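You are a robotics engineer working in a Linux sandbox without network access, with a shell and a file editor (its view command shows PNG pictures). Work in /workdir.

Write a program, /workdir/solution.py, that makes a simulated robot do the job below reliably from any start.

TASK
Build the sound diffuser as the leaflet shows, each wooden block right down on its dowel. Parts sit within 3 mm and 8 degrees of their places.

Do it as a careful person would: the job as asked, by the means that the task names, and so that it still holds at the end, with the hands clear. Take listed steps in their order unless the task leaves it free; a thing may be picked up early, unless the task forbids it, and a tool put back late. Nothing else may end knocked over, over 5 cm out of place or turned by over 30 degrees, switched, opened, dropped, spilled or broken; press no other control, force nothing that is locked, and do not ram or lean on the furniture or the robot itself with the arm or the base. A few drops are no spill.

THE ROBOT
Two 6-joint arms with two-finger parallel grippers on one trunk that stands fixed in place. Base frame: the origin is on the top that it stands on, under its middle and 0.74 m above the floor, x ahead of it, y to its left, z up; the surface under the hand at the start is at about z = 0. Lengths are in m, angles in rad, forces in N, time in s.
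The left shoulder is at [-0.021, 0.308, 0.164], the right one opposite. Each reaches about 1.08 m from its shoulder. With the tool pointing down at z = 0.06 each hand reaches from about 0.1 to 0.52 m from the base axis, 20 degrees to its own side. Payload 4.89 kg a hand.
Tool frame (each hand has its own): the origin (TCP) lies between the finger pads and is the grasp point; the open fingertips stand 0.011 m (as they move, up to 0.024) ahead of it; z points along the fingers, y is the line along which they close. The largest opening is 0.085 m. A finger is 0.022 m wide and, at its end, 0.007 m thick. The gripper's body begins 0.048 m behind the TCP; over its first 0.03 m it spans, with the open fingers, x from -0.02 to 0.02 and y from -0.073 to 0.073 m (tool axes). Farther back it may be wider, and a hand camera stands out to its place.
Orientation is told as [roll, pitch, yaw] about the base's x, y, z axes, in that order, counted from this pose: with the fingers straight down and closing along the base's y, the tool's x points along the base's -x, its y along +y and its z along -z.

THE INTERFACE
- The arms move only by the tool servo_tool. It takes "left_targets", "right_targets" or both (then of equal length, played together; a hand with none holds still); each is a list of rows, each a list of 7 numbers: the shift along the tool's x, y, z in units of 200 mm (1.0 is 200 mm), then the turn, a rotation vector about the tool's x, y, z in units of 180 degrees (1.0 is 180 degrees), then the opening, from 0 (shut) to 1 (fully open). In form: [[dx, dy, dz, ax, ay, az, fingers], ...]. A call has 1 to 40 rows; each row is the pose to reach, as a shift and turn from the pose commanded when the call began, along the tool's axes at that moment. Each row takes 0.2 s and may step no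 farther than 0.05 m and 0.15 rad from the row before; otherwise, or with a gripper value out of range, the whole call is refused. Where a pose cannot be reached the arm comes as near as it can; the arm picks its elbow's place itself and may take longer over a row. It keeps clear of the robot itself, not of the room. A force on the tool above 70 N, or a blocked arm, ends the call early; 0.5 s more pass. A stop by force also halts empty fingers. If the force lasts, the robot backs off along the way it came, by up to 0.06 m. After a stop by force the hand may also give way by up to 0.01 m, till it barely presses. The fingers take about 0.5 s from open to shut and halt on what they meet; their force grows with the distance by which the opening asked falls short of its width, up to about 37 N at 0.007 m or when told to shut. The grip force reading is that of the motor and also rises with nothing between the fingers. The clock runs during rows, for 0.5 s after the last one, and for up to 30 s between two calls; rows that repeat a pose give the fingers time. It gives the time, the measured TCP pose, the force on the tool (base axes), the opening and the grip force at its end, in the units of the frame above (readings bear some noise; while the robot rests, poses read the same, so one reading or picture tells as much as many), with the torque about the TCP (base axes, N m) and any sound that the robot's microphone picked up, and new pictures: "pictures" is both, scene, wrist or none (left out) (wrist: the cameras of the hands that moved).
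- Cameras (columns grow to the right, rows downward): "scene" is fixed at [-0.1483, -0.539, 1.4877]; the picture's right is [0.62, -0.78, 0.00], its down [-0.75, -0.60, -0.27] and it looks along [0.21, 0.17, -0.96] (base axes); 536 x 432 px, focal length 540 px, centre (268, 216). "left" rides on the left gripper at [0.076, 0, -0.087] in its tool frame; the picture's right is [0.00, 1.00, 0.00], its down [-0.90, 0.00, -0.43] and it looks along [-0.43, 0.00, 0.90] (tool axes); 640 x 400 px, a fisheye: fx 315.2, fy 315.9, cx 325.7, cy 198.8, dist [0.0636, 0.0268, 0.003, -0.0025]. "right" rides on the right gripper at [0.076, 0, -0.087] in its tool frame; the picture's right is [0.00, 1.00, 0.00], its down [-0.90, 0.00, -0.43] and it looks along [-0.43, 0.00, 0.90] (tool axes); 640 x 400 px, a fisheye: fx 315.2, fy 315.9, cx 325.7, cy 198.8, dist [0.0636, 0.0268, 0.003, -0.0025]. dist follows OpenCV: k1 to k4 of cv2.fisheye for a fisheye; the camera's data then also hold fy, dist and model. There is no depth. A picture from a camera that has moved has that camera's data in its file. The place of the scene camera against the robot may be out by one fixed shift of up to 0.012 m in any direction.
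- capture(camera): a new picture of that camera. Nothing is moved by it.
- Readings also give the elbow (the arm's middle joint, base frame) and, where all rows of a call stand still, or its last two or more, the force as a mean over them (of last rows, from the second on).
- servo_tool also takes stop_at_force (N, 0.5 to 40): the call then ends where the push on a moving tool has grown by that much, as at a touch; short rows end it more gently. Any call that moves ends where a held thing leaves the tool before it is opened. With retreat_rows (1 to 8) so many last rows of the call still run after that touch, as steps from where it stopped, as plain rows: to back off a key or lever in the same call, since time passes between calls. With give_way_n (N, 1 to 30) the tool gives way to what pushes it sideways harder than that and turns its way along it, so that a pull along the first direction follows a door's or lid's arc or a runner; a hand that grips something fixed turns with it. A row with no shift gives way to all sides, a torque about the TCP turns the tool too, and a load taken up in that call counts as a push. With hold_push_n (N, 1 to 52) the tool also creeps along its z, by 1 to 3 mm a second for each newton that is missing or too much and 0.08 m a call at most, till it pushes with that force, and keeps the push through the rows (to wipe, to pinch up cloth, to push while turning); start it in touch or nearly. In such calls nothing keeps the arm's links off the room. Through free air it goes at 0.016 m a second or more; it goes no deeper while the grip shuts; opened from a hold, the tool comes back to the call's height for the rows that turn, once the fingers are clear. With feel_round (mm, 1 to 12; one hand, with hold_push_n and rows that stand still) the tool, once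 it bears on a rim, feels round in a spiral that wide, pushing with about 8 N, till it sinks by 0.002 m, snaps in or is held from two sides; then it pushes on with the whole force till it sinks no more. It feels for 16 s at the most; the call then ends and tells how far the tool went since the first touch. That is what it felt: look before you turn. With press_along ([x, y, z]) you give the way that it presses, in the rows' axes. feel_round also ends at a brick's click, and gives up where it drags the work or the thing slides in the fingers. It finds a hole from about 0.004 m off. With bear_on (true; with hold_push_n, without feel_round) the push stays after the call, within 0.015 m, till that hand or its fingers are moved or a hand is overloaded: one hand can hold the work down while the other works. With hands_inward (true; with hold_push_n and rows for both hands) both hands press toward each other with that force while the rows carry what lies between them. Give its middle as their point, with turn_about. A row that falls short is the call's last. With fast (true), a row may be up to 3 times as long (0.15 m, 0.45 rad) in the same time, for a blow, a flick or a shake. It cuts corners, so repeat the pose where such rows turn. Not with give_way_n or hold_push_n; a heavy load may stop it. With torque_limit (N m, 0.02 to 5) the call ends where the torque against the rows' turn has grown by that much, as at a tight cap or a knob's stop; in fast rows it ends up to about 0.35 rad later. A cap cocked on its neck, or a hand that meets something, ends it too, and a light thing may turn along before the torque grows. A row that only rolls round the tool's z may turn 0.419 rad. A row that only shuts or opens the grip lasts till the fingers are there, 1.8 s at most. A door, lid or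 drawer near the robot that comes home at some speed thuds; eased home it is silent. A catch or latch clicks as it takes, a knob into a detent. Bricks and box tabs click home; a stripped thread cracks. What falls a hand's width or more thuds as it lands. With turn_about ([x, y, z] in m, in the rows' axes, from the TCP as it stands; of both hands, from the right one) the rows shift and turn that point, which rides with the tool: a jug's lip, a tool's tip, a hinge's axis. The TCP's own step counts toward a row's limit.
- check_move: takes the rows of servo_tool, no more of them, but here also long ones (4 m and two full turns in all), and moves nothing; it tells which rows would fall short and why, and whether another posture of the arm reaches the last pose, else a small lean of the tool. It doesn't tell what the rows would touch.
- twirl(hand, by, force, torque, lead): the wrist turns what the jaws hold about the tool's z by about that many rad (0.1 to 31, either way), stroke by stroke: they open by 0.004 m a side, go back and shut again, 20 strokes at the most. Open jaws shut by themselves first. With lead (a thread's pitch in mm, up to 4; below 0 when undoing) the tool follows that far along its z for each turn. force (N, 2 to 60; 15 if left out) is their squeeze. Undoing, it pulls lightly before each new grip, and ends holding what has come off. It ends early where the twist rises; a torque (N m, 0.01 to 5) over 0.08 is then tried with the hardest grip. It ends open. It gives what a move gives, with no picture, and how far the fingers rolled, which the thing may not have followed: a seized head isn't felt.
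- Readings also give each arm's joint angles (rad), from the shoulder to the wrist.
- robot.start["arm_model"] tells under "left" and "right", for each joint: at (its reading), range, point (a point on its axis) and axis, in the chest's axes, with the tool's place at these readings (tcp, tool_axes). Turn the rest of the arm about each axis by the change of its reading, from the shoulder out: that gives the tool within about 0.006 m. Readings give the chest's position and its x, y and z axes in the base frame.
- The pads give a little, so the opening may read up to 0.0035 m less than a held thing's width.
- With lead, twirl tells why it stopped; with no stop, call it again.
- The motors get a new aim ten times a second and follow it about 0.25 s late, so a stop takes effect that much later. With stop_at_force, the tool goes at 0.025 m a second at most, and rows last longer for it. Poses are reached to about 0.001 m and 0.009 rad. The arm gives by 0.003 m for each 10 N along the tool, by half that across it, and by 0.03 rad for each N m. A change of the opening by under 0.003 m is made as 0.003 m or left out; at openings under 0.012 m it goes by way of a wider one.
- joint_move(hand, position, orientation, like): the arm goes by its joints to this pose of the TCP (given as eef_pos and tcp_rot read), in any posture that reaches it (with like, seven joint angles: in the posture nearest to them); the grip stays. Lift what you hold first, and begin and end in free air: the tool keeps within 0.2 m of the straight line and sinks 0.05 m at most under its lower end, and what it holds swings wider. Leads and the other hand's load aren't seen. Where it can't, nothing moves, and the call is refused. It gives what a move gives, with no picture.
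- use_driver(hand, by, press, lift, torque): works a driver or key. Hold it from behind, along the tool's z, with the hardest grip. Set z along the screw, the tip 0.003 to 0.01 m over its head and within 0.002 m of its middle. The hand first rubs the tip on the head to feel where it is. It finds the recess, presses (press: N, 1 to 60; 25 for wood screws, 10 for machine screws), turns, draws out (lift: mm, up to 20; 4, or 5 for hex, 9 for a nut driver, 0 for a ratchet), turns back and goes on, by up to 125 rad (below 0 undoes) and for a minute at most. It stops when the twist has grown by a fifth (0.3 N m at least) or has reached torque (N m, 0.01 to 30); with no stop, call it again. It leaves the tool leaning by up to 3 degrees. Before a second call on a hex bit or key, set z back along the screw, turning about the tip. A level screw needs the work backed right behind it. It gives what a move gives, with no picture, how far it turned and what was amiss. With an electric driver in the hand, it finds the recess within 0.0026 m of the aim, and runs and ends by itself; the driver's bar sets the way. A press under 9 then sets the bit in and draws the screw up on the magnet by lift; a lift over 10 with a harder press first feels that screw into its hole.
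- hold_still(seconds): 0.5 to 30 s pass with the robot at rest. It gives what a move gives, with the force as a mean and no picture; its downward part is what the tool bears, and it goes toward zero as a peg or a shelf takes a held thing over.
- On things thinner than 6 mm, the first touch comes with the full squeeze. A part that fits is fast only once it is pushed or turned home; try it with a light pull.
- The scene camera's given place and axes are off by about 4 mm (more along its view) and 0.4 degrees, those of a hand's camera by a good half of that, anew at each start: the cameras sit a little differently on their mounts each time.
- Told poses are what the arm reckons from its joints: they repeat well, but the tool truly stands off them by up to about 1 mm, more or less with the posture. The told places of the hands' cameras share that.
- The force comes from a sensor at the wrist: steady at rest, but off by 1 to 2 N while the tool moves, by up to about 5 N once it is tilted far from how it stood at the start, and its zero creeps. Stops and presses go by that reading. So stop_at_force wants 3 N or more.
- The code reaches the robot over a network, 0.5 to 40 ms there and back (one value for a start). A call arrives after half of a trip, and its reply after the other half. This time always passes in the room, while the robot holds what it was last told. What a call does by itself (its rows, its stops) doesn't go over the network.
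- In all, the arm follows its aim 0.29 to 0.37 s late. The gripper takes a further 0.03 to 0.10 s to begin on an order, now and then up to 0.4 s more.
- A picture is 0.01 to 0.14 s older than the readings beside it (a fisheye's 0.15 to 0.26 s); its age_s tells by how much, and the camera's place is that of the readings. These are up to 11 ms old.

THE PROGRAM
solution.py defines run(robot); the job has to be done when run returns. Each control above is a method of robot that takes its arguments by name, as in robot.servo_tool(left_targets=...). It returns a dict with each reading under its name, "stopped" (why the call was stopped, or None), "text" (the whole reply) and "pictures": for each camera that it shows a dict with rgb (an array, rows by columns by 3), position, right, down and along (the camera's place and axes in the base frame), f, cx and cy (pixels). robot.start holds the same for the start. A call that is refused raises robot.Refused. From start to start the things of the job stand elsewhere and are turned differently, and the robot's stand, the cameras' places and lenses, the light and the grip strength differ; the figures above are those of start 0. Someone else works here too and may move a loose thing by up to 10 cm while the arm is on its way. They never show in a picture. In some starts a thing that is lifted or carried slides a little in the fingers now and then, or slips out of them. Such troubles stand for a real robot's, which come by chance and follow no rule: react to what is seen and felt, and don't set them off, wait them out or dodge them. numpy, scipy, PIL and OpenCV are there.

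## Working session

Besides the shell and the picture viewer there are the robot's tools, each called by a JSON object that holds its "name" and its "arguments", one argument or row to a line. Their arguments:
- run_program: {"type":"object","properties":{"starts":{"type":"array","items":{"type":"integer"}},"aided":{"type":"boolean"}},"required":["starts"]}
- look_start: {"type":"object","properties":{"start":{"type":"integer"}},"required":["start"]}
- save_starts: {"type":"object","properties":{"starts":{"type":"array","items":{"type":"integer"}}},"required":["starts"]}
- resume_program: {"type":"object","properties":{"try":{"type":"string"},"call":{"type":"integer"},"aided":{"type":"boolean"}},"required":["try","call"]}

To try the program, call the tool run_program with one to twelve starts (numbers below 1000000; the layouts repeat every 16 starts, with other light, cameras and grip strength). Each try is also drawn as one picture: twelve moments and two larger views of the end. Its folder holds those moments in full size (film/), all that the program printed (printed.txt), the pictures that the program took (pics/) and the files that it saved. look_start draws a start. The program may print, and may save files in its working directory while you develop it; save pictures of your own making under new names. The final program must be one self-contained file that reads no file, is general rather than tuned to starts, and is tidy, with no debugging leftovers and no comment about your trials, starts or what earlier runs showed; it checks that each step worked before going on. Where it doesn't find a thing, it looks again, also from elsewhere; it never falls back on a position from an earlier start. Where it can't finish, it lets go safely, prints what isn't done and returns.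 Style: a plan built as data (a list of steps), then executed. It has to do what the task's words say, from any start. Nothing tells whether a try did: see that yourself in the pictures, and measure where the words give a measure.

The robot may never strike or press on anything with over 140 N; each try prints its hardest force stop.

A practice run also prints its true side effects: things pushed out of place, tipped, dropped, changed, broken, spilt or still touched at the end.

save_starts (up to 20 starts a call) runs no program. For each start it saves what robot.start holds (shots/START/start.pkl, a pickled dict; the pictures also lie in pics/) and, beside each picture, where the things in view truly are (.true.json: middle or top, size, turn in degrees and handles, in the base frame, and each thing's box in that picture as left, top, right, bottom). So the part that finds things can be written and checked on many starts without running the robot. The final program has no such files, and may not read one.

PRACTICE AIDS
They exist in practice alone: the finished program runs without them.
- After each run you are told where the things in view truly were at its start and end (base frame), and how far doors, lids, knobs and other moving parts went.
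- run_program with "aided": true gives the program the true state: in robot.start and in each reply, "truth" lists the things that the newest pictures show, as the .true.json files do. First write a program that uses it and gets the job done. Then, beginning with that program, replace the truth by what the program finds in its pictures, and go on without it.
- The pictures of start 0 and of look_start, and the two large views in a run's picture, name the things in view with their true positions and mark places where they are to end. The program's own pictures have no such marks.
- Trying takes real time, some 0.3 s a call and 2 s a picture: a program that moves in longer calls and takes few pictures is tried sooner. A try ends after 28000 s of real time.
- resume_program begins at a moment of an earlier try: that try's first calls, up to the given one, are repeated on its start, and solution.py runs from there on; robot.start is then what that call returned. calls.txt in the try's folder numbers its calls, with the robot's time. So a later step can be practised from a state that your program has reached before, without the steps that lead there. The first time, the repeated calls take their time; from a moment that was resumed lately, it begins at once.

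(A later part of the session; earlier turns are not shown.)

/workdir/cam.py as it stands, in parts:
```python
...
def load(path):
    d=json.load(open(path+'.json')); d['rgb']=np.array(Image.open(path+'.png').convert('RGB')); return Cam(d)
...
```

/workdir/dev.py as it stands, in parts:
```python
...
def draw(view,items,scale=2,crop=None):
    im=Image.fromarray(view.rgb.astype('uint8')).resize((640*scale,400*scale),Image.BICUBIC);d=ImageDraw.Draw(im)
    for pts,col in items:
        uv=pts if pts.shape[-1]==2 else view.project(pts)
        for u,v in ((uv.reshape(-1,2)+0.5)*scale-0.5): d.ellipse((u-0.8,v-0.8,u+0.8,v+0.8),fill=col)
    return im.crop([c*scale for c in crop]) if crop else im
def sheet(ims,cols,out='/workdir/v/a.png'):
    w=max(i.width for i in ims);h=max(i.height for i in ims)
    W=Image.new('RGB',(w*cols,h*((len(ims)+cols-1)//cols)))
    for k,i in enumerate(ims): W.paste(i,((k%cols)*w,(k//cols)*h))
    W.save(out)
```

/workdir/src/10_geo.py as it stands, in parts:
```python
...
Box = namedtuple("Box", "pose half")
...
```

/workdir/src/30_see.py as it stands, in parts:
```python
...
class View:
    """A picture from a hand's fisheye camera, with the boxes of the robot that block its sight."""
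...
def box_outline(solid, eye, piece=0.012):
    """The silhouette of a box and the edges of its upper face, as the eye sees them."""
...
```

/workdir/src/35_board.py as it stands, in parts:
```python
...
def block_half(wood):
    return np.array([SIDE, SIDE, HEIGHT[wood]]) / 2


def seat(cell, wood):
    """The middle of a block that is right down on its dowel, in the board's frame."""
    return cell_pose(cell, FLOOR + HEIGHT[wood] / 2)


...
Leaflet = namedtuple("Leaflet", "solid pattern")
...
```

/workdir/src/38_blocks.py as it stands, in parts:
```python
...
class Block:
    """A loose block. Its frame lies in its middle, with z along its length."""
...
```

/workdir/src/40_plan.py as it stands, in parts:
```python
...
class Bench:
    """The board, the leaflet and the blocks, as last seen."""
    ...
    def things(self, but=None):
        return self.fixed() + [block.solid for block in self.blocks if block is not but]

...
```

{"name": "run_program", "arguments": {
  "starts": [0,5,6,14]
}}

```text
start 0: the program ran to its end; ended at 1457 s after 666 calls; force stops 0; side effects: none; picture: runs/009_start0/film.png
truly, at the start (base frame, m): dowel board middle [0.297, -0.32, 0.016], turned -90.0 degrees; padauk block middle [0.365, -0.75, 0.04], turned -115.0 degrees; maple block middle [0.275, -0.697, 0.015], turned 2.0 degrees; walnut block middle [0.419, -0.678, 0.053], turned -107.0 degrees; cherry block middle [0.188, -0.74, 0.028], turned 96.0 degrees; padauk block middle [0.299, -0.585, 0.04], turned -106.0 degrees; cherry block middle [0.189, -0.58, 0.028], turned -79.0 degrees; walnut block middle [0.397, -0.595, 0.053], turned -77.0 degrees; cherry block middle [0.308, 0.133, 0.028], turned 60.0 degrees; padauk block middle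 [0.331, -0.498, 0.04], turned -69.0 degrees; maple block middle [0.219, -0.489, 0.015], turned 132.0 degrees; walnut block middle [0.407, -0.525, 0.053], turned -95.0 degrees; maple block middle [0.103, 0.045, 0.015], turned 19.0 degrees; padauk block middle [0.303, 0.04, 0.04], turned 31.0 degrees; maple block middle [0.225, 0.006, 0.015], turned -66.0 degrees; walnut block middle [0.421, -0.065, 0.053], turned -95.0 degrees
truly, at the end (base frame, m): dowel board middle [0.297, -0.319, 0.016], turned -90.0 degrees; padauk block middle [0.368, -0.235, 0.058], turned -180.0 degrees; maple block middle [0.367, -0.276, 0.033], turned -90.0 degrees; walnut block middle [0.368, -0.318, 0.071], turned 180.0 degrees; cherry block middle [0.368, -0.36, 0.046], turned 0.0 degrees; padauk block middle [0.368, -0.403, 0.058], turned -90.0 degrees; cherry block middle [0.241, -0.319, 0.046], turned 90.0 degrees; walnut block middle [0.284, -0.235, 0.071], turned -180.0 degrees; cherry block middle [0.326, -0.234, 0.046], turned 90.0 degrees; padauk block middle [0.284, -0.319, 0.058], turned 180.0 degrees; maple block middle [0.284, -0.36, 0.033], turned -91.0 degrees; walnut block middle [0.284, -0.403, 0.071], turned 90.0 degrees; maple block middle [0.241, -0.234, 0.033], turned 0.0 degrees; padauk block middle [0.325, -0.361, 0.058], turned -90.0 degrees; maple block middle [0.326, -0.402, 0.033], turned 180.0 degrees; walnut block middle [0.326, -0.277, 0.071], turned 90.0 degrees
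a pose is out of the right arm's reach; trying anew
a pose is out of the right arm's reach; trying anew
a pose is out of the right arm's reach; trying anew
the padauk block cannot be taken as planned; trying anew
the padauk block cannot be taken as planned; trying anew
the padauk block cannot be taken as planned; trying anew
a pose is out of the right arm's reach; trying anew
a pose is out of the right arm's reach; trying anew
a pose is out of the right arm's reach; trying anew
a pose is out of the right arm's reach; trying anew
a pose is out of the right arm's reach; trying anew
the cherry block cannot be taken as planned; trying anew
a pose is out of the right arm's reach; trying anew
a pose is out of the right arm's reach; trying anew
a pose is out of the right arm's reach; trying anew
the padauk block cannot be taken as planned; trying anew
the padauk block cannot be taken as planned; trying anew
the padauk block cannot be taken as planned; trying anew
the padauk block cannot be taken as planned; trying anew
the padauk block cannot be taken as planned; trying anew
a pose is out of the right arm's reach; trying anew
The diffuser is built.

start 5: the program ran to its end; ended at 1248 s after 554 calls; force stops 0; side effects: df padauk1 is still touched; picture: runs/009_start5/film.png
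truly, at the start (base frame, m): dowel board middle [0.305, -0.428, 0.016], turned 101.0 degrees; padauk block middle [0.289, -0.837, 0.04], turned -122.0 degrees; maple block middle [0.193, -0.713, 0.015], turned -123.0 degrees; walnut block middle [0.482, -0.658, 0.053], turned -116.0 degrees; cherry block middle [0.09, -0.737, 0.028], turned 87.0 degrees; padauk block middle [0.286, -0.674, 0.04], turned -92.0 degrees; cherry block middle [0.123, -0.583, 0.028], turned -99.0 degrees; walnut block middle [0.361, -0.68, 0.053], turned -76.0 degrees; cherry block middle [0.325, 0.031, 0.028], turned -161.0 degrees; padauk block middle [0.296, -0.618, 0.04], turned -91.0 degrees; maple block middle [0.214, -0.604, 0.015], turned -82.0 degrees; walnut block middle [0.371, -0.601, 0.053], turned -61.0 degrees; maple block middle [0.087, -0.092, 0.015], turned 19.0 degrees; padauk block middle [0.336, -0.08, 0.04], turned -105.0 degrees; maple block middle [0.182, -0.082, 0.015], turned -124.0 degrees; walnut block middle [0.383, -0.164, 0.053], turned -110.0 degrees
truly, at the end (base frame, m): dowel board middle [0.332, -0.461, 0.016], turned 107.0 degrees; padauk block middle [0.397, -0.486, 0.058], turned -73.0 degrees; maple block middle [0.333, -0.418, 0.033], turned -73.0 degrees; walnut block middle [0.369, -0.538, 0.071], turned -163.0 degrees; cherry block middle [0.361, -0.365, 0.046], turned -163.0 degrees; padauk block middle [0.24, -0.401, 0.058], turned -73.0 degrees; cherry block middle [0.252, -0.442, 0.045], turned 17.0 degrees; walnut block middle [0.317, -0.51, 0.071], turned -73.0 degrees; cherry block middle [0.385, -0.446, 0.046], turned 107.0 degrees; padauk block middle [0.292, -0.43, 0.058], turned 107.0 degrees; maple block middle [0.277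, -0.522, 0.033], turned -73.0 degrees; walnut block middle [0.264, -0.482, 0.07], turned 107.0 degrees; maple block middle [0.409, -0.526, 0.033], turned 17.0 degrees; padauk block middle [0.345, -0.457, 0.058], turned -163.0 degrees; maple block middle [0.357, -0.498, 0.033], turned -73.0 degrees; walnut block middle [0.373, -0.405, 0.071], turned -73.0 degrees
a pose is out of the right arm's reach; trying anew
a pose is out of the right arm's reach; trying anew
the padauk block cannot be taken as planned; trying anew
the padauk block cannot be taken as planned; trying anew
the walnut block cannot be taken as planned; trying anew
a pose is out of the right arm's reach; trying anew
the right arm was held up on its way; trying anew
the right arm was held up on its way; trying anew
the right arm was held up on its way; trying anew
the right arm was held up on its way; trying anew
the right arm was held up on its way; trying anew
the fingers met something; trying anew
the walnut block cannot be taken as planned; trying anew
the walnut block cannot be taken as planned; trying anew
The diffuser is built.
Stopped: the right arm was held up on its way. Not done: withdraw the hands.

start 6: the program ran to its end; ended at 1289 s after 604 calls; force stops 0; side effects: none; picture: runs/009_start6/film.png
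truly, at the start (base frame, m): dowel board middle [0.254, -0.063, 0.016], turned -86.0 degrees; padauk block middle [0.319, -0.436, 0.04], turned -22.0 degrees; maple block middle [0.199, -0.431, 0.015], turned -79.0 degrees; walnut block middle [0.426, -0.422, 0.053], turned -109.0 degrees; cherry block middle [0.283, -0.548, 0.028], turned -23.0 degrees; padauk block middle [0.37, -0.349, 0.04], turned -172.0 degrees; cherry block middle [0.152, -0.326, 0.028], turned -64.0 degrees; walnut block middle [0.464, -0.325, 0.053], turned -113.0 degrees; cherry block middle [0.307, 0.352, 0.028], turned -72.0 degrees; padauk block middle [0.289, -0.276, 0.04], turned -147.0 degrees; maple block middle [0.165, -0.251, 0.015], turned -99.0 degrees; walnut block middle [0.373, -0.228, 0.053], turned -92.0 degrees; maple block middle [0.113, 0.275, 0.015], turned -73.0 degrees; padauk block middle [0.368, 0.198, 0.04], turned -116.0 degrees; maple block middle [0.267, 0.27, 0.015], turned 163.0 degrees; walnut block middle [0.436, 0.217, 0.053], turned -81.0 degrees
truly, at the end (base frame, m): dowel board middle [0.252, -0.062, 0.016], turned -85.0 degrees; padauk block middle [0.316, 0.027, 0.058], turned -86.0 degrees; maple block middle [0.287, -0.143, 0.033], turned 4.0 degrees; walnut block middle [0.426, -0.422, 0.053], turned -109.0 degrees; cherry block middle [0.274, 0.024, 0.046], turned -176.0 degrees; padauk block middle [0.37, -0.349, 0.04], turned -172.0 degrees; cherry block middle [0.203, -0.151, 0.046], turned -86.0 degrees; walnut block middle [0.464, -0.325, 0.053], turned -113.0 degrees; padauk block middle [0.289, -0.276, 0.04], turned -147.0 degrees; maple block middle [0.242, -0.105, 0.033], turned -86.0 degrees; walnut block middle [0.373, -0.228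, 0.053], turned -92.0 degrees; maple block middle [0.319, -0.014, 0.033], turned 4.0 degrees; maple block middle [0.19, 0.017, 0.033], turned -176.0 degrees; padauk block middle [0.288, 0.105, 0.04], turned -107.0 degrees; cherry block middle [0.197, -0.066, 0.046], turned -86.0 degrees; walnut block middle [0.375, 0.12, 0.053], turned -69.0 degrees
a pose is out of the right arm's reach; trying anew
the maple block cannot be taken as planned; trying anew
the maple block cannot be taken as planned; trying anew
a pose is out of the right arm's reach; trying anew
the cherry block does not go onto its dowel; trying anew
a pose is out of the right arm's reach; trying anew
the cherry block cannot be taken as planned; trying anew
the cherry block cannot be taken as planned; trying anew
a pose is out of the right arm's reach; trying anew
a pose is out of the right arm's reach; trying anew
the padauk block cannot be taken as planned; trying anew
the padauk block cannot be taken as planned; trying anew
the padauk block cannot be taken as planned; trying anew
the padauk block cannot be taken as planned; trying anew
the padauk block cannot be taken as planned; trying anew
the padauk block cannot be taken as planned; trying anew
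the padauk block cannot be taken as planned; trying anew
the padauk block cannot be taken as planned; trying anew
the padauk block cannot be taken as planned; trying anew
the padauk block cannot be taken as planned; trying anew
the padauk block cannot be taken as planned; trying anew
the padauk block cannot be taken as planned; trying anew
the padauk block cannot be taken as planned; trying anew
the padauk block cannot be taken as planned; trying anew
the padauk block cannot be taken as planned; trying anew
Stopped: too many attempts. Not done: set a padauk block in column 2, row 1; set a padauk block in column 3, row 2; set a padauk block in column 4, row 3; set a padauk block in column 5, row 4; set a walnut block in column 2, row 3; set a walnut block in column 3, row 4; set a walnut block in column 1, row 2; set a walnut block in column 4, row 1; set a walnut block in column 5, row 2.

start 14: the program ran to its end; ended at 531 s after 223 calls; force stops 0; side effects: df maple0 is still touched; picture: runs/009_start14/film.png
truly, at the start (base frame, m): dowel board middle [0.288, -0.041, 0.016], turned -94.0 degrees; padauk block middle [0.342, -0.44, 0.04], turned -65.0 degrees; maple block middle [0.162, -0.266, 0.015], turned -81.0 degrees; walnut block middle [0.46, -0.33, 0.053], turned -84.0 degrees; cherry block middle [0.261, -0.456, 0.028], turned -23.0 degrees; padauk block middle [0.353, -0.316, 0.04], turned -81.0 degrees; cherry block middle [0.227, -0.274, 0.028], turned -92.0 degrees; walnut block middle [0.462, -0.201, 0.053], turned -74.0 degrees; cherry block middle [0.339, 0.4, 0.028], turned -72.0 degrees; padauk block middle [0.279, -0.21, 0.04], turned -91.0 degrees; maple block middle [0.221, -0.205, 0.015], turned -98.0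 degrees; walnut block middle [0.356, -0.247, 0.053], turned -90.0 degrees; maple block middle [0.15, 0.279, 0.015], turned -54.0 degrees; padauk block middle [0.38, 0.33, 0.04], turned -88.0 degrees; maple block middle [0.273, 0.321, 0.015], turned -22.0 degrees; walnut block middle [0.385, 0.257, 0.053], turned -63.0 degrees
truly, at the end (base frame, m): dowel board middle [0.288, -0.04, 0.016], turned -94.0 degrees; padauk block middle [0.342, -0.44, 0.04], turned -65.0 degrees; maple block middle [-0.122, 0.892, 0.397], turned 159.0 degrees; walnut block middle [0.46, -0.33, 0.053], turned -84.0 degrees; cherry block middle [0.261, -0.456, 0.028], turned -23.0 degrees; padauk block middle [0.353, -0.316, 0.04], turned -81.0 degrees; cherry block middle [0.227, -0.274, 0.028], turned -92.0 degrees; walnut block middle [0.462, -0.201, 0.053], turned -74.0 degrees; cherry block middle [0.339, 0.4, 0.028], turned -72.0 degrees; padauk block middle [0.304, -0.211, 0.044], turned -107.0 degrees; maple block middle [0.224, -0.205, 0.015], turned -99.0 degrees; walnut block middle [0.358, -0.247, 0.053], turned -93.0 degrees; maple block middle [0.277, 0.003, 0.033], turned 176.0 degrees; padauk block middle [0.38, 0.33, 0.04], turned -88.0 degrees; maple block middle [0.361, -0.002, 0.033], turned 177.0 degrees; walnut block middle [0.385, 0.257, 0.053], turned -63.0 degrees
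a pose is out of the right arm's reach; trying anew
the maple block cannot be taken as planned; trying anew
the maple block cannot be taken as planned; trying anew
a pose is out of the right arm's reach; trying anew
the maple block does not go onto its dowel; trying anew
the maple block does not go onto its dowel; trying anew
Stopped: the spot for the block is not free. Not done: set a maple block in column 4, row 2; set a maple block in column 5, row 3; set a cherry block in column 1, row 3; set a cherry block in column 3, row 3; set a cherry block in column 4, row 4; set a cherry block in column 3, row 1; set a cherry block in column 5, row 1; set a padauk block in column 1, row 4; set a padauk block in column 2, row 1; set a padauk block in column 3, row 2; set a padauk block in column 4, row 3; set a padauk block in column 5, row 4; set a walnut block in column 2, row 3; set a walnut block in column 3, row 4; set a walnut block in column 1, row 2; set a walnut block in column 4, row 1; set a walnut block in column 5, row 2.
```

```bash
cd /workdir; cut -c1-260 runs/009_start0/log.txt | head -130
```

```text
  10.6   view 0 left (0.2473 -0.2623 0.3415 y150.2) cpu 1
  10.6     fit_board [-12.2 0.3 0.0 mm 0 0 -1 mrad] 0.11 14
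  10.6     fit_board [-0.2 -0.2 0.0 mm 0 0 -2 mrad] 1.00 160
  10.6     fit_board [0.0 0.0 0.0 mm 0 0 0 mrad] 0.00 0
  10.6     fit_board [-0.0 0.0 0.0 mm 0 0 -0 mrad] 0.00 0
  10.6     fit_board [-13.0 0.4 0.0 mm 0 0 -1 mrad] 0.11 14
  10.6     fit_board [0.8 -0.2 0.0 mm 0 0 -2 mrad] 1.00 160
  10.6     fit_board [-12.2 0.3 0.0 mm 0 0 -1 mrad] 0.11 14
  10.6     fit_board [-0.2 -0.2 0.0 mm 0 0 -2 mrad] 1.00 160
  10.6 board (0.3046 -0.3169 0.0000 y-90.1)
  38.4   view 1 right (0.3093 -0.3093 0.1956 y-120.0) cpu 2
  38.4     fit_board [4.0 -1.0 5.0 mm 0 0 1 mrad] 0.95 150
  45.1   view 2 right (0.2852 -0.2825 0.1905 y120.0) cpu 2
  45.1     fit_board [0.8 -0.7 4.4 mm 0 0 2 mrad] 1.00 158
  49.7   view 3 right (0.3242 -0.2825 0.1909 y59.9) cpu 3
  49.7     fit_board [1.6 1.7 4.2 mm 0 0 1 mrad] 0.97 153
  61.8   view 4 right (0.3240 -0.3510 0.1908 y-60.1) cpu 3
  61.8     fit_board [5.8 1.2 4.6 mm 0 0 1 mrad] 0.95 150
  61.8    miss 0.21 ['0.95', '1.00', '0.97', '0.95']
  61.8     fit_board [-0.1 -0.1 0.0 mm 0 0 -0 mrad] 0.95 150
  61.8     fit_board [-0.1 0.0 0.0 mm 0 0 0 mrad] 1.00 158
  61.8     fit_board [0.1 -0.1 0.0 mm 0 0 -0 mrad] 0.96 152
  61.8     fit_board [-0.0 0.2 0.0 mm 0 0 -0 mrad] 0.95 150
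  61.8    miss 0.20 ['0.95', '1.00', '0.96', '0.95']
  61.8 cal right [0.1 0.5 5.1 mm 1 -2 4 mrad] (0.3047 -0.3202 0.0000 y-90.3)
  68.7   view 5 right (0.3250 -0.3405 0.2075 y-179.8) cpu 4
  77.9   view 6 right (0.1120 -0.2774 0.2135 y-30.3) cpu 4
  85.1   view 7 right (0.3974 -0.1185 0.3462 y-149.9) cpu 5
  94.0   view 8 right (0.4600 -0.6503 0.3576 y60.2) cpu 5
  94.0 leaflet (0.6178 -0.3677 0.0922 y-95.4) mpcwc wmpmw cwcpm pmwcp
  99.1   view 9 right (0.3000 -0.3317 0.3022 y90.2) cpu 6
  99.1    new ['m (0.1877 -0.1400 0.0150 y10.5) 0.89', 'c (0.0856 -0.1340 0.0275 y65.3) 0.87', 'm (0.2178 -0.4877 0.0150 y42.1) 0.83', 'p (0.3304 -0.4970 0.0400 y20.5) 0.81', 'w (0.4050 -0.5266 0.0525 y87.9) 0.80', 'p (0.3299 -0.1593 0.0400 y23.7) 0.72']
  99.1    lacking [3, 4, 3, 4] missing []
 107.0   view 10 right (0.2919 -0.0251 0.3023 y-149.9) cpu 8
 107.0    new ['m (0.2248 0.0052 0.0150 y23.5) 0.97', 'm (0.1035 0.0450 0.0150 y18.6) 0.89', 'c (0.3353 -0.0816 0.0275 y83.5) 0.85', 'c (0.3087 0.1328 0.0275 y61.6) 0.81', 'w (0.4214 -0.0659 0.0525 y84.5) 0.77', 'w (0.4065 -0.1410 0.0525 y-1.2) 0.82', 'p (0.30
 107.0    lacking [1, 2, 2, 2] missing []
 120.0   view 11 right (0.3571 -0.6240 0.2924 y-30.0) cpu 9
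 120.0    new ['p (0.2988 -0.5845 0.0400 y74.0) 0.91', 'm (0.2749 -0.6955 0.0150 y2.2) 0.84', 'w (0.4179 -0.6779 0.0525 y73.2) 0.79', 'p (0.3638 -0.7496 0.0400 y64.8) 0.76']
 120.0    lacking [0, 2, 0, 1] missing []
 139.5   view 12 right (-0.0864 -0.3799 0.2603 y-0.1) cpu 11
 139.5    lacking [0, 2, 0, 1] missing []
 151.6   view 13 right (0.1627 -0.6963 0.2915 y150.0) cpu 13
 151.6    new ['c (0.1868 -0.7399 0.0275 y6.1) 0.92', 'c (0.1884 -0.5799 0.0275 y9.4) 0.87']
 151.6    lacking [0, 0, 0, 1] missing []
 158.1   view 14 right (0.5402 -0.4926 0.2922 y90.1) cpu 14
 158.1    lacking [0, 0, 0, 1] missing []
 169.7   view 15 right (0.3809 0.2510 0.2872 y-90.1) cpu 17
 169.7    lacking [0, 0, 0, 1] missing []
 184.3   view 16 right (0.2979 -0.9740 0.4238 y-150.3) cpu 19
 184.3    lacking [0, 0, 0, 1] missing []
 191.3   view 17 right (0.4198 -0.9136 0.2599 y-90.4) cpu 21
 191.3    lacking [0, 0, 0, 1] missing []
 202.4   view 18 right (0.4265 -0.1004 0.2923 y0.0) cpu 24
 202.4    lacking [0, 0, 0, 1] missing []
 216.4   view 19 right (0.5357 -0.4129 0.3020 y120.0) cpu 26
 216.4    new ['w (0.3969 -0.5944 0.0525 y14.1) 0.81']
 216.4    lacking [0, 0, 0, 0] missing []
 216.4 PICK right maple (0.2749 -0.6955 0.0150 y2.2) tilt 0.0 -> (1, 3) (0.3679 -0.2786 0.0330 y-90.3)
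 224.2   view 20 right (0.2753 -0.6960 0.1760 y-178.0) cpu 30
 231.0   view 21 right (0.2751 -0.6959 0.0683 y-178.5) cpu 30
 233.8    lower True h 0.0000 dz 0.0 [0.1, -0.8, 0.3] {}
 241.6   view 22 right (0.3667 -0.2784 0.1925 y89.9) cpu 31
 241.6     fit_block [2.0 -0.0 -1.4 mm -0 -16 0 mrad] 1.00 25
 241.6     fit_block [0.1 0.1 -0.1 mm -1 1 -4 mrad] 1.00 28
 241.6     fit_board [-0.3 0.0 0.0 mm 0 0 0 mrad] 0.97 98
 248.4   view 23 right (0.3680 -0.2769 0.0747 y89.9) cpu 31
 248.4     fit_block [-0.0 -0.0 -0.2 mm -0 5 0 mrad] 0.86 25
 248.4     fit_block [-0.1 0.3 0.2 mm 1 1 0 mrad] 0.93 27
 248.4     fit_board [0.6 0.1 0.0 mm 0 0 0 mrad] 0.91 70
 250.4    lower True h -0.0015 dz -1.1 [-1.6, -1.1, 7.3] {}
 254.0   view 24 right (0.3676 -0.2774 0.1949 y89.9) cpu 31
 254.0     fit_board [-0.9 -0.3 0.0 mm 0 0 2 mrad] 0.96 138
 254.0     fit_block [0.0 0.0 -0.2 mm 0 0 -8 mrad] 0.96 25
 254.0    seat (1, 3) True
 254.0 PICK right maple (0.2248 0.0052 0.0150 y23.5) tilt 0.0 -> (4, 2) (0.3252 -0.4036 0.0330 y-90.2)
 260.9   view 25 right (0.2258 0.0054 0.1759 y-156.5) cpu 32
 267.9   view 26 right (0.2241 0.0055 0.0680 y-156.5) cpu 32
 270.6    lower True h 0.0000 dz -1.0 [0.0, -0.9, -0.2] {}
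 279.2   view 27 right (0.3246 -0.4036 0.1932 y89.9) cpu 33
 279.2     fit_block [1.6 0.0 -0.8 mm -0 -16 -0 mrad] 1.00 25
 279.2     fit_block [-0.0 0.0 0.0 mm -0 -0 3 mrad] 1.00 26
 279.2     fit_board [0.1 0.5 0.0 mm 0 0 -0 mrad] 0.94 94
 286.1   view 28 right (0.3258 -0.4027 0.0731 y89.4) cpu 33
 286.1     fit_block [-0.2 -0.0 1.2 mm 0 2 0 mrad] 0.72 18
 286.1     fit_block [0.3 0.4 -0.5 mm 4 0 -2 mrad] 0.97 28
 286.1     fit_board [0.6 0.3 0.0 mm 0 0 0 mrad] 0.86 67
 287.9    stop (0.3262 -0.4034 0.0612 y89.9) [-0.7, -0.7, -1.3] 0.0399 stopped in row 2 (right hand): the force on the tool changed by as much as was asked; the commanded pose now lies on the row's lin []
 287.9    lower False h -0.0015 dz 10.5 [-0.7, -0.7, -1.3] {}
 291.4   view 29 right (0.3265 -0.4048 0.1939 y89.9) cpu 33
 291.4     fit_block [0.1 -0.0 -0.4 mm 0 24 -0 mrad] 0.79 23
 291.4     fit_block [0.1 -0.3 -0.1 mm -3 -2 2 mrad] 0.93 27
 291.4     fit_board [-0.5 -0.0 0.0 mm 0 0 -1 mrad] 0.95 95
 298.3   view 30 right (0.3251 -0.4017 0.0736 y89.5) cpu 33
 298.3     fit_block [-0.6 -0.0 0.3 mm -0 -23 -0 mrad] 0.83 24
 298.3     fit_block [0.0 0.2 0.0 mm 3 0 -3 mrad] 1.00 28
 298.3     fit_board [0.3 -0.0 0.0 mm 0 0 2 mrad] 0.90 70
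 300.5    stop (0.3262 -0.4033 0.0502 y90.0) [0.1, -1.0, -0.5] 0.0399 stopped in row 2 (right hand): the force on the tool changed by as much as was asked; the commanded pose now lies on the row's lin []
 300.5    lower True h -0.0015 dz -0.8 [0.1, -1.0, -0.5] {}
 304.2   view 31 right (0.3257 -0.4026 0.1938 y90.0) cpu 34
 304.2     fit_board [-0.5 -0.1 0.0 mm 0 0 0 mrad] 0.94 101
 304.2     fit_block [0.0 0.0 -0.8 mm 0 0 -4 mrad] 1.00 26
 304.2    seat (4, 2) True
 304.2 PICK right maple (0.1863 -0.1401 0.0150 y10.7) tilt 0.0 -> (1, 1) (0.2843 -0.2776 0.0330 y-90.2)
 310.4   view 32 right (0.1867 -0.1404 0.1763 y-169.4) cpu 34
 317.1   view 33 right (0.1864 -0.1406 0.0680 y-168.9) cpu 35
 319.9    lower True h 0.0000 dz -0.3 [0.0, -0.7, 0.0] {}
 328.1   view 34 right (0.2846 -0.2776 0.1929 y89.8) cpu 35
 328.1     fit_block [1.6 0.0 -0.6 mm -0 -13 0 mrad] 0.80 20
 328.1     fit_block [0.2 0.4 -0.2 mm 2 -1 -2 mrad] 1.00 29
 328.1     fit_board [0.1 -0.6 0.0 mm 0 0 0 mrad] 0.94 92
 334.9   view 35 right (0.2829 -0.2762 0.0735 y89.8) cpu 35
 334.9     fit_block [-0.2 0.0 -0.1 mm -0 4 0 mrad] 0.90 26
 334.9     fit_block [0.2 -0.1 -0.2 mm 4 -0 1 mrad] 0.97 28
 334.9     fit_board [0.7 -0.1 0.0 mm 0 0 -0 mrad] 0.88 58
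 336.7    stop (0.2843 -0.2773 0.0620 y89.8) [-0.2, -2.0, 0.3] 0.0399 stopped in row 2 (right hand): the force on the tool changed by as much as was asked; the commanded pose now lies on the row's lin []
 336.7    lower False h -0.0015 dz 10.2 [-0.2, -2.0, 0.3] {}
 340.2   view 36 right (0.2836 -0.2781 0.1939 y89.8) cpu 35
 340.2     fit_block [0.2 0.0 0.2 mm 0 -4 0 mrad] 0.97 28
 340.2     fit_block [-0.0 0.1 0.1 mm -0 0 0 mrad] 1.00 29
 340.2     fit_board [-0.6 0.1 0.0 mm 0 0 0 mrad] 0.96 93
 347.1   view 37 right (0.2837 -0.2765 0.0733 y89.8) cpu 35
 347.1     fit_block [-0.4 -0.0 0.6 mm -0 3 -0 mrad] 0.83 24
 347.1     fit_block [0.2 -0.2 -0.2 mm 1 -2 -1 mrad] 0.96 24
 347.1     fit_board [0.5 -0.1 0.0 mm 0 0 -0 mrad] 0.94 63
 348.9    stop (0.2845 -0.2771 0.0616 y89.8) [-0.6, -1.0, 0.5] 0.0399 stopped in row 2 (right hand): the force on the tool changed by as much as was asked; the commanded pose now lies on the row's lin []
 348.9    lower False h -0.0015 dz 10.4 [-0.6, -1.0, 0.5] {}
 352.4   view 38 right (0.2839 -0.2780 0.1943 y89.8) cpu 36
 352.4     fit_block [0.3 0.0 -0.6 mm 0 -5 0 mrad] 0.96 24
 352.4     fit_block [0.0 0.2 -0.0 mm 0 0 2 mrad] 0.97 28
 352.4     fit_board [-0.5 0.0 0.0 mm 0 0 0 mrad] 0.96 96
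```

View /workdir/runs/009_start0/film.png

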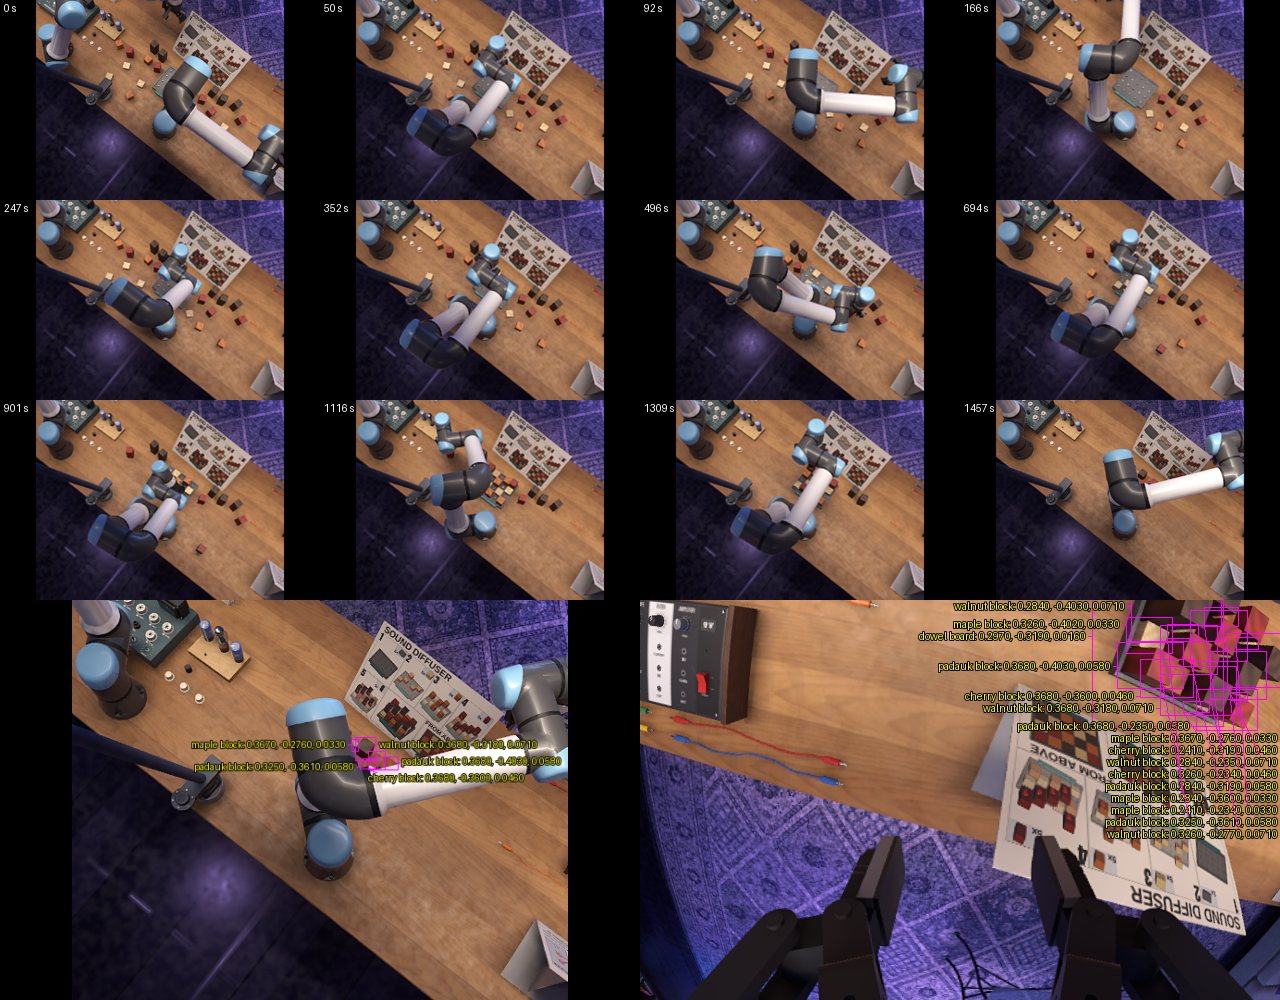

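```bash
cd /workdir && for s in 0 5 6 14; do echo == $s; grep -E "cal |lower (True|False) h -0.0015" runs/009_start$s/log.txt | awk '{ if ($2=="cal") print; else printf "%s ", $7 } END {print ""}'; done; grep -h "not reached" runs/009_start*/log.txt | cut -c1-330 | head -12; grep -c "seat.*False" runs/009_start*/log.txt; python3 -c "
import json;print(json.load(open('shots/0/pics/000_scene.true.json')))" | cut -c1-500
```

```text
== 0
  61.8 cal right [0.1 0.5 5.1 mm 1 -2 4 mrad] (0.3047 -0.3202 0.0000 y-90.3)
-1.1 10.5 -0.8 10.2 10.4 10.0 -1.2 -0.7 10.3 10.6 10.5 -0.9 9.5 10.1 -0.9 -0.3 -1.1 -1.0 10.7 10.7 10.9 -0.6 -0.7 -1.6 -1.2 -1.1 8.5 -0.7 -0.7 -0.9 -0.2 -0.8 -1.1 
== 5
  62.0 cal right [0.8 2.7 -0.9 mm 2 2 -1 mrad] (0.2958 -0.4293 0.0000 y101.1)
-1.2 9.8 10.0 9.4 -1.2 10.3 -1.1 11.2 0.1 10.7 -0.6 -1.1 -1.2 -1.2 9.8 -0.7 10.8 11.2 -0.2 -1.2 -0.6 -1.1 -0.8 -0.6 -1.7 -1.5 -1.6 -1.4 -0.3 
== 6
  41.9 cal right [-0.2 -0.3 0.9 mm -4 3 1 mrad] (0.2613 -0.0627 0.0000 y-85.7)
9.7 9.4 9.8 -1.4 11.0 -0.2 10.4 10.2 10.5 10.9 9.8 -1.5 -0.6 -0.4 10.9 9.7 9.8 10.2 9.3 10.1 -1.0 -1.7 -1.3 -0.4 13.4 13.7 13.2 12.7 12.7 -1.3 -0.9 
== 14
  40.1 cal right [-3.3 2.8 -1.7 mm 1 4 -4 mrad] (0.2954 -0.0405 0.0000 y-93.4)
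9.6 -1.2 -0.6 -0.9  318.5 cal left [1.5 -0.2 -10.1 mm -3 4 -3 mrad] (0.2956 -0.0409 0.0000 y-93.2)
28.1 26.0 19.1 25.1 18.9 18.7 19.5 26.7 
 390.2    not reached (0.2418 -0.2324 0.0524 y89.8) right hand would fall short: row 19, 20, 21, 22, 23, 24, 25, 26, 27, 28 (row 19: joint 6 at its end (1 is at the shoulder); short by 0.008 m and 2.758 rad; another posture of the arm reaches the last pose)
 440.6    not reached (0.0856 -0.6596 0.0827 y180.0) right hand would fall short: row 33, 34, 35, 36, 37, 38, 39 (row 33: joint 6 at its end (1 is at the shoulder); short by 0.001 m and 1.571 rad; another posture of the arm reaches the last pose)
 444.3    not reached (0.0856 -0.6596 0.0827 y-135.0) right hand would fall short: row 18, 19, 20, 21, 22, 23, 24 (row 18: joint 6 at its end (1 is at the shoulder); short by 0.003 m and 1.623 rad; another posture of the arm reaches the last pose)
 520.7    not reached (0.2029 -0.0596 0.0594 y180.0) right hand would fall short: row 16 (row 16: joint 6 at its end (1 is at the shoulder); short by 0.032 m and 4.52 rad; another posture of the arm reaches the last pose)
 525.3    not reached (0.2036 -0.0615 0.0594 y-135.0) right hand would fall short: row 16 (row 16: joint 6 at its end (1 is at the shoulder); short by 0.027 m and 4.294 rad; another posture of the arm reaches the last pose)
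 530.0    not reached (0.2056 -0.0623 0.0594 y-90.0) right hand would fall short: row 17 (row 17: joint 6 at its end (1 is at the shoulder); short by 0.022 m and 4.032 rad; another posture of the arm reaches the last pose)
 534.7    not reached (0.2075 -0.0615 0.0594 y-45.0) right hand would fall short: row 17 (row 17: joint 6 at its end (1 is at the shoulder); short by 0.009 m and 3.927 rad; another posture of the arm reaches the last pose)
 539.5    not reached (0.2083 -0.0596 0.0594 y-0.0) right hand would fall short: row 11 (row 11: joint 6 at its end (1 is at the shoulder); short by 0.016 m and 3.752 rad; another posture of the arm reaches the last pose)
 981.3    not reached (0.3668 -0.4026 0.1007 y89.7) right hand would fall short: row 34 (row 34: joint 6 at its end (1 is at the shoulder); short by 0.006 m and 4.381 rad; another posture of the arm reaches the last pose)
 984.3    not reached (0.3668 -0.4026 0.1007 y-90.3) right hand would fall short: row 18 (row 18: joint 6 at its end (1 is at the shoulder); short by 0.005 m and 3.526 rad; another posture of the arm reaches the last pose)
 987.3    not reached (0.3668 -0.4026 0.1007 y179.7) right hand would fall short: row 16 (row 16: joint 6 at its end (1 is at the shoulder); short by 0.016 m and 3.77 rad; another posture of the arm reaches the last pose)
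1371.0    not reached (0.2826 -0.4025 0.1257 y-0.3) right hand would fall short: row 19, 20, 21, 22, 23, 24, 25, 26 (row 19: joint 6 at its end (1 is at the shoulder); short by 0.004 m and 1.885 rad; another posture of the arm reaches the last pose)
runs/009_start0/log.txt:0
runs/009_start14/log.txt:0
runs/009_start5/log.txt:0
runs/009_start6/log.txt:0
{'time_s': 0.0, 'things': [{'name': 'dowel board', 'centre': [0.297, -0.32, 0.016], 'size': [0.227, 0.201, 0.032], 'yaw': -90.0, 'tilt': 0, 'foot_top_z': [0.0, 0.032], 'box': [250, 140, 304, 214]}, {'name': 'padauk block', 'centre': [0.365, -0.75, 0.04], 'size': [0.04, 0.04, 0.08], 'yaw': -115.0, 'tilt': 0, 'foot_top_z': [0.0, 0.08], 'box': [428, 248, 457, 272]}, {'name': 'maple block', 'centre': [0.275, -0.697, 0.015], 'size': [0.04, 0.04, 0.03], 'yaw': 2.0, 'tilt': 0, 'foot_top_z': [0.0, 0.03]
```

```bash
cd /workdir && grep -vE "fit_b|view" runs/009_start14/log.txt | cut -c1-170 | tail -62
```

```text
 158.9   ! pick the maple block cannot be taken as planned
 164.9    lacking [0, 0, 0, 0] missing []
 164.9 PICK right maple (0.1494 0.2789 0.0150 y126.2) tilt 0.0 -> (1, 1) (0.2769 0.0028 0.0330 y-3.3)
 178.7    lacking [1, 0, 0, 0] missing [('maple', '(0.1493 0.2786 0.0150 y36.0)')]
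 178.7   ! pick the maple block cannot be taken as planned
 184.6    lacking [0, 0, 0, 0] missing []
 184.6 PICK right maple (0.1495 0.2790 0.0150 y126.1) tilt 0.0 -> (1, 1) (0.2769 0.0028 0.0330 y-3.3)
 201.1    lower True h 0.0000 dz 0.2 [-0.2, 0.3, 0.4] {}
 219.2    stop (0.2788 0.0029 0.0511 y176.0) [-0.2, 0.1, 0.8] 0.04 stopped in row 2 (right hand): the force on the tool changed by as much as was asked; the commanded pos
 219.2    lower True h -0.0015 dz -0.6 [-0.2, 0.1, 0.8] {}
 222.8    seat (1, 1) True
 222.8 PICK right maple (0.2048 0.1408 0.0150 y171.6) tilt 0.0 -> (0, 0) (0.2372 0.0473 0.0330 y-93.2)
 231.2    not reached (0.2372 0.0473 0.0507 y86.8) right hand would fall short: row 19, 20, 21, 22, 23, 24, 25, 26 (row 19: joint 6 at its end (1 is at the shoulder); sho
 231.2   ! pick a pose is out of the right arm's reach
 232.4 PICK right maple (0.2048 0.1408 0.0150 y171.6) tilt 0.0 -> (0, 0) (0.2372 0.0473 0.0330 y-3.2)
 244.4    lower True h 0.0000 dz 0.6 [0.2, 0.4, 0.0] {}
 264.5    lower True h -0.0015 dz -0.9 [-0.3, -0.3, 3.0] {}
 267.9    seat (0, 0) True
 318.5    miss 0.27 ['0.97', '0.96', '0.95', '0.96']
 318.5    miss 0.28 ['0.97', '0.98', '0.96', '0.98']
 318.5 cal left [1.5 -0.2 -10.1 mm -3 4 -3 mrad] (0.2956 -0.0409 0.0000 y-93.2)
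 318.5 PICK left maple (0.1613 -0.2648 0.0150 y-170.1) tilt 0.0 -> (3, 1) (0.2723 -0.0817 0.0330 y-93.2)
 330.4    lacking [0, 1, 0, 0] missing [('cherry', '(0.2279 -0.2752 0.0275 y-1.7)')]
 333.0    lower True h 0.0000 dz 0.1 [0.0, -0.3, 0.6] {}
 346.6    stop (0.2732 -0.0864 0.0643 y86.2) [0.2, -0.4, 1.1] 0.04 stopped in row 5 (left hand): the force on the tool changed by as much as was asked; the commanded pose
 348.9    stop (0.2738 -0.0875 0.0641 y86.2) [-0.3, -0.1, 0.6] 0.04 stopped in row 2 (left hand): the force on the tool changed by as much as was asked; the commanded pos
 348.9    lower False h -0.0015 dz 28.1 [-0.3, -0.1, 0.6] {}
 358.6    stop (0.2732 -0.0878 0.0637 y86.7) [-0.3, -0.2, 1.6] 0.04 stopped in row 5 (left hand): the force on the tool changed by as much as was asked; the commanded pos
 358.6    lower False h 0.0220 dz 26.8 [-0.3, -0.2, 1.6] {}
 368.3    stop (0.2729 -0.0878 0.0642 y86.7) [-0.3, -0.2, 0.7] 0.04 stopped in row 5 (left hand): the force on the tool changed by as much as was asked; the commanded pos
 368.3    lower False h 0.0220 dz 25.1 [-0.3, -0.2, 0.7] {}
 378.0    stop (0.2734 -0.0866 0.0638 y86.7) [-0.2, -0.7, 1.1] 0.04 stopped in row 5 (left hand): the force on the tool changed by as much as was asked; the commanded pos
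 380.3    stop (0.2739 -0.0877 0.0634 y86.1) [-0.4, -0.4, 0.6] 0.04 stopped in row 2 (left hand): the force on the tool changed by as much as was asked; the commanded pos
 380.3    lower False h -0.0015 dz 26.0 [-0.4, -0.4, 0.6] {'give_way_n': 3}
 391.8    stop (0.2733 -0.0835 0.0639 y86.6) [-0.3, -0.5, 0.5] 0.04 stopped in row 2 (left hand): the force on the tool changed by as much as was asked; the commanded pos
 391.8    lower False h -0.0015 dz 19.1 [-0.3, -0.5, 0.5] {'give_way_n': 3}
 403.6    stop (0.2728 -0.0857 0.0632 y86.0) [-0.2, 0.2, 0.4] 0.04 stopped in row 2 (left hand): the force on the tool changed by as much as was asked; the commanded pose
 403.6    lower False h -0.0015 dz 25.1 [-0.2, 0.2, 0.4] {'give_way_n': 3}
 404.8   ! insert the maple block does not go onto its dowel
 416.9    lower True h -0.0010 dz -0.3 [-0.2, 0.0, 0.7] {}
 419.4 PICK left maple (0.0862 -0.1838 0.0150 y0.0) tilt 0.0 -> (3, 1) (0.2730 -0.0812 0.0330 y-93.2)
 421.7    lacking [0, 1, 0, 0] missing [('cherry', '(0.2279 -0.2752 0.0275 y-1.7)')]
 428.2    lacking [0, 1, 0, 0] missing [('cherry', '(0.2279 -0.2752 0.0275 y-1.7)')]
 430.9    lower True h 0.0000 dz -0.1 [0.1, -0.4, 0.2] {}
 447.2    stop (0.2725 -0.0837 0.0625 y86.6) [0.4, 0.2, 0.1] 0.04 stopped in row 2 (left hand): the force on the tool changed by as much as was asked; the commanded pose 
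 447.2    lower False h -0.0015 dz 18.9 [0.4, 0.2, 0.1] {}
 459.1    stop (0.2731 -0.0826 0.0624 y86.6) [-0.2, -0.5, -0.5] 0.04 stopped in row 2 (left hand): the force on the tool changed by as much as was asked; the commanded po
 459.1    lower False h -0.0015 dz 18.7 [-0.2, -0.5, -0.5] {}
 470.8    stop (0.2730 -0.0838 0.0635 y86.7) [0.1, -0.1, 0.3] 0.04 stopped in row 2 (left hand): the force on the tool changed by as much as was asked; the commanded pose
 470.8    lower False h -0.0015 dz 19.5 [0.1, -0.1, 0.3] {'give_way_n': 3}
 482.5    stop (0.2735 -0.0869 0.0639 y86.7) [-0.3, -0.4, 0.8] 0.04 stopped in row 2 (left hand): the force on the tool changed by as much as was asked; the commanded pos
 482.5    lower False h -0.0015 dz 26.7 [-0.3, -0.4, 0.8] {'give_way_n': 3}
 492.1    stop (0.2734 -0.0885 0.0633 y86.2) [-0.2, -0.6, 0.7] 0.04 stopped in row 5 (left hand): the force on the tool changed by as much as was asked; the commanded pos
 492.1    lower False h 0.0220 dz 28.2 [-0.2, -0.6, 0.7] {}
 501.9    stop (0.2731 -0.0877 0.0632 y85.8) [0.0, -0.8, 1.0] 0.04 stopped in row 5 (left hand): the force on the tool changed by as much as was asked; the commanded pose
 501.9    lower False h 0.0220 dz 28.0 [0.0, -0.8, 1.0] {}
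 503.1   ! insert the maple block does not go onto its dowel
 515.5    stop (0.0905 -0.1822 0.0328 y179.4) [0.1, -0.3, 0.0] 0.04 stopped in row 5 (left hand): the force on the tool changed by as much as was asked; the commanded pos
 515.5    lower False h -0.0010 dz 11.5 [0.1, -0.3, 0.0] {}
 515.5   ! put_down the spot for the block is not free
 515.5   ! free_hand the spot for the block is not free
 530.8 END cpu 43
```

```bash
cd /workdir && for s in 0 5 6 14; do echo == $s; awk '/PICK/{w=$3" "$4" "$10;f=1} /fit_block/{if(f){print w,$3,$4,$5,$8,$11;f=0}}' runs/009_start$s/log.txt | tr -d '[' | paste - - - | column -t; done
cat >> dev.py <<'EOF'
def loadv(run,n):
    import glob as G
    e=pickle.load(open(G.glob(f'/workdir/runs/{run}/v%03d.pkl'%n)[0],'rb'));e['pic']['rgb']=cv2.imdecode(e['pic']['rgb'],1)
    b=Bench();b.board=e['board'];b.built=e['built'];b.blocks=[Block(**x) for x in e['blocks']];b.leaflet=e['leaflet'] and Leaflet(Box(*e['leaflet']),{})
    v=View(e['pic'],e['mount'],[Box(*x) for x in e['blinds']],b.things());v.tcp=e['tcp'];v.load=e['load'] and Block(**e['load']);v.side=e['side'];v.e=e
    return v,b
EOF
sed -n '/PICK left/,$p' runs/009_start14/log.txt | head -24 | cut -c1-120
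```

```text
== 0
== 5
== 6
== 14
 318.5 PICK left maple (0.1613 -0.2648 0.0150 y-170.1) tilt 0.0 -> (3, 1) (0.2723 -0.0817 0.0330 y-93.2)
 323.7   view 38 left (0.1606 -0.2646 0.1747 y9.7) cpu 38
 330.4   view 39 left (0.1628 -0.2672 0.0678 y9.1) cpu 38
 330.4    lacking [0, 1, 0, 0] missing [('cherry', '(0.2279 -0.2752 0.0275 y-1.7)')]
 333.0    lower True h 0.0000 dz 0.1 [0.0, -0.3, 0.6] {}
 340.2   view 40 left (0.2724 -0.0814 0.1931 y86.7) cpu 39
 340.2     fit_block [-3.7 0.0 9.3 mm 0 -41 -0 mrad] 0.68 17
 340.2     fit_block [-0.3 -0.8 0.5 mm 2 -0 7 mrad] 0.84 21
 340.2     fit_board [-0.2 -0.1 0.0 mm 0 0 -1 mrad] 0.90 113
 346.6    stop (0.2732 -0.0864 0.0643 y86.2) [0.2, -0.4, 1.1] 0.04 stopped in row 5 (left hand): the force on the tool c
 347.6   view 41 left (0.2732 -0.0864 0.0643 y86.2) cpu 39
 347.6     fit_block [-2.1 -0.0 4.5 mm -0 -11 0 mrad] 0.75 18
 347.6     fit_block [-0.1 -0.3 0.1 mm 2 0 1 mrad] 0.83 20
 347.6     fit_board [-0.4 0.8 0.0 mm 0 0 2 mrad] 0.81 65
 348.9    stop (0.2738 -0.0875 0.0641 y86.2) [-0.3, -0.1, 0.6] 0.04 stopped in row 2 (left hand): the force on the tool 
 348.9    lower False h -0.0015 dz 28.1 [-0.3, -0.1, 0.6] {}
 352.1   view 42 left (0.2731 -0.0807 0.1937 y86.7) cpu 39
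 352.1     fit_block [0.7 0.0 -1.4 mm -0 8 -0 mrad] 0.71 17
 352.1     fit_block [-0.3 -0.2 0.6 mm 3 -2 -3 mrad] 0.75 18
 352.1     fit_board [0.2 -0.6 0.0 mm 0 0 -2 mrad] 0.94 118
 358.6    stop (0.2732 -0.0878 0.0637 y86.7) [-0.3, -0.2, 1.6] 0.04 stopped in row 5 (left hand): the force on the tool 
 358.6    lower False h 0.0220 dz 26.8 [-0.3, -0.2, 1.6] {}
 361.8   view 43 left (0.2727 -0.0817 0.1938 y86.7) cpu 39
 361.8     fit_block [-0.3 0.0 -1.8 mm -0 48 -0 mrad] 0.71 17bash: column: command not found
bash: column: command not found
bash: column: command not found
bash: column: command not found
```

```bash
cd /workdir && for s in 0 5 6 14; do echo == $s; awk '/PICK/{w=substr($3,1,1) substr($4,1,1)" t"$10;f=1} /fit_block/{if(f){print w,$3,$5,$8,$11;f=0}}' runs/009_start$s/log.txt | tr -d '[' | paste - - - - - ; done
cat > t18.py <<'EOF'
exec(open('dev.py').read())
ims=[]
for run,n in [('009_start14',40),('009_start0',22),('009_start0',23),('009_start14',41)]:
    v,b=loadv(run,n);f=v.tcp@v.load.pose
    if n==41: f=v.tcp@loadv(run,40)[0].load.pose
    e=box_outline(Box(f,block_half(v.load.wood)),v.eye,.007)
    ims.append(draw(v,[(e,'red')],3,(220,130,430,330)))
sheet(ims,2)
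EOF
python3 t18.py
```

```text
== 0
rm t0.0 2.0 -1.4 -16 1.00	rm t0.0 1.6 -0.8 -16 1.00	rm t0.0 1.6 -0.6 -13 0.80	rm t-0.2 0.3 0.3 -2 0.76	rp t0.0 1.6 -2.7 18 0.69
rc t-0.2 1.4 -2.0 12 0.97	rm t-0.4 2.1 -2.0 4 0.84	rc t0.0 1.1 -1.6 -7 0.81	rc t0.0 1.0 -1.8 6 0.81	rc t0.0 1.9 -1.2 -8 0.61
rc t-0.2 2.3 -0.8 5 0.94	rc t-0.6 1.1 -0.2 -1 0.68	rp t0.0 1.3 -1.9 -1 0.97	rp t0.0 0.7 -0.4 -8 0.80	rp t0.0 1.0 -2.5 2 0.95
rp t0.0 1.4 -1.4 7 0.87	rp t0.0 1.4 -2.2 9 0.92	rw t0.0 0.0 -1.5 5 0.64	rw t0.0 1.4 -1.7 3 0.82	rw t0.0 1.5 -2.5 4 0.96
rw t0.0 0.9 -2.8 15 0.98	rw t-0.2 0.5 -1.5 16 0.56			
== 5
rm t0.0 0.8 -1.6 -14 0.61	rm t0.0 0.5 -1.8 -9 0.94	rm t0.0 1.6 -0.4 -14 0.55	rm t-0.2 1.1 -0.0 1 0.91	rm t-0.2 0.9 -0.7 -8 0.67
rc t0.0 -0.7 1.3 -13 0.57	rc t0.0 0.2 -1.5 -3 0.67	rc t0.0 1.2 -2.2 -2 0.95	rc t-0.2 1.5 -1.2 7 0.90	rc t-0.4 0.5 -0.4 6 0.64
rp t0.0 0.7 -0.9 6 0.68	rp t0.0 0.5 -2.4 6 0.83	rp t0.0 2.0 -2.3 -2 1.00	rp t-0.4 1.6 -1.0 -2 0.55	rp t-0.4 2.1 0.1 8 0.98
rw t0.0 -0.1 -2.1 7 0.92	rw t-0.2 0.9 -1.3 7 0.96	rw t0.0 -0.9 -1.4 7 0.64	rw t-0.2 -0.3 -1.6 9 0.87	rw t0.0 1.6 -2.2 6 0.92
== 6
rm t0.0 0.8 -1.0 -14 0.87	rm t-0.2 1.3 0.2 8 0.72	rm t0.0 2.2 -2.1 -20 0.59	rm t-0.2 -0.0 -3.0 120 0.52	rm t-0.4 2.7 -1.6 -2 0.76
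rc t0.0 1.9 -2.6 -0 0.97	rc t0.0 2.3 -2.5 5 0.80	rc t0.0 1.2 -1.2 -14 0.77	rc t0.0 1.7 -2.9 21 0.91	rc t-0.4 1.9 -0.1 17 0.83
rc t0.6 -0.3 -1.4 31 1.00	rp t0.0 1.1 -3.1 7 0.91			
== 14
rm t0.0 1.1 -2.8 -12 0.58	rm t0.0 -0.6 -2.0 -13 0.88	rm t0.0 0.0 -1.7 8 0.96	lm t0.0 -3.7 9.3 -41 0.68	lm t0.0 -3.0 7.8 -40 0.72
```

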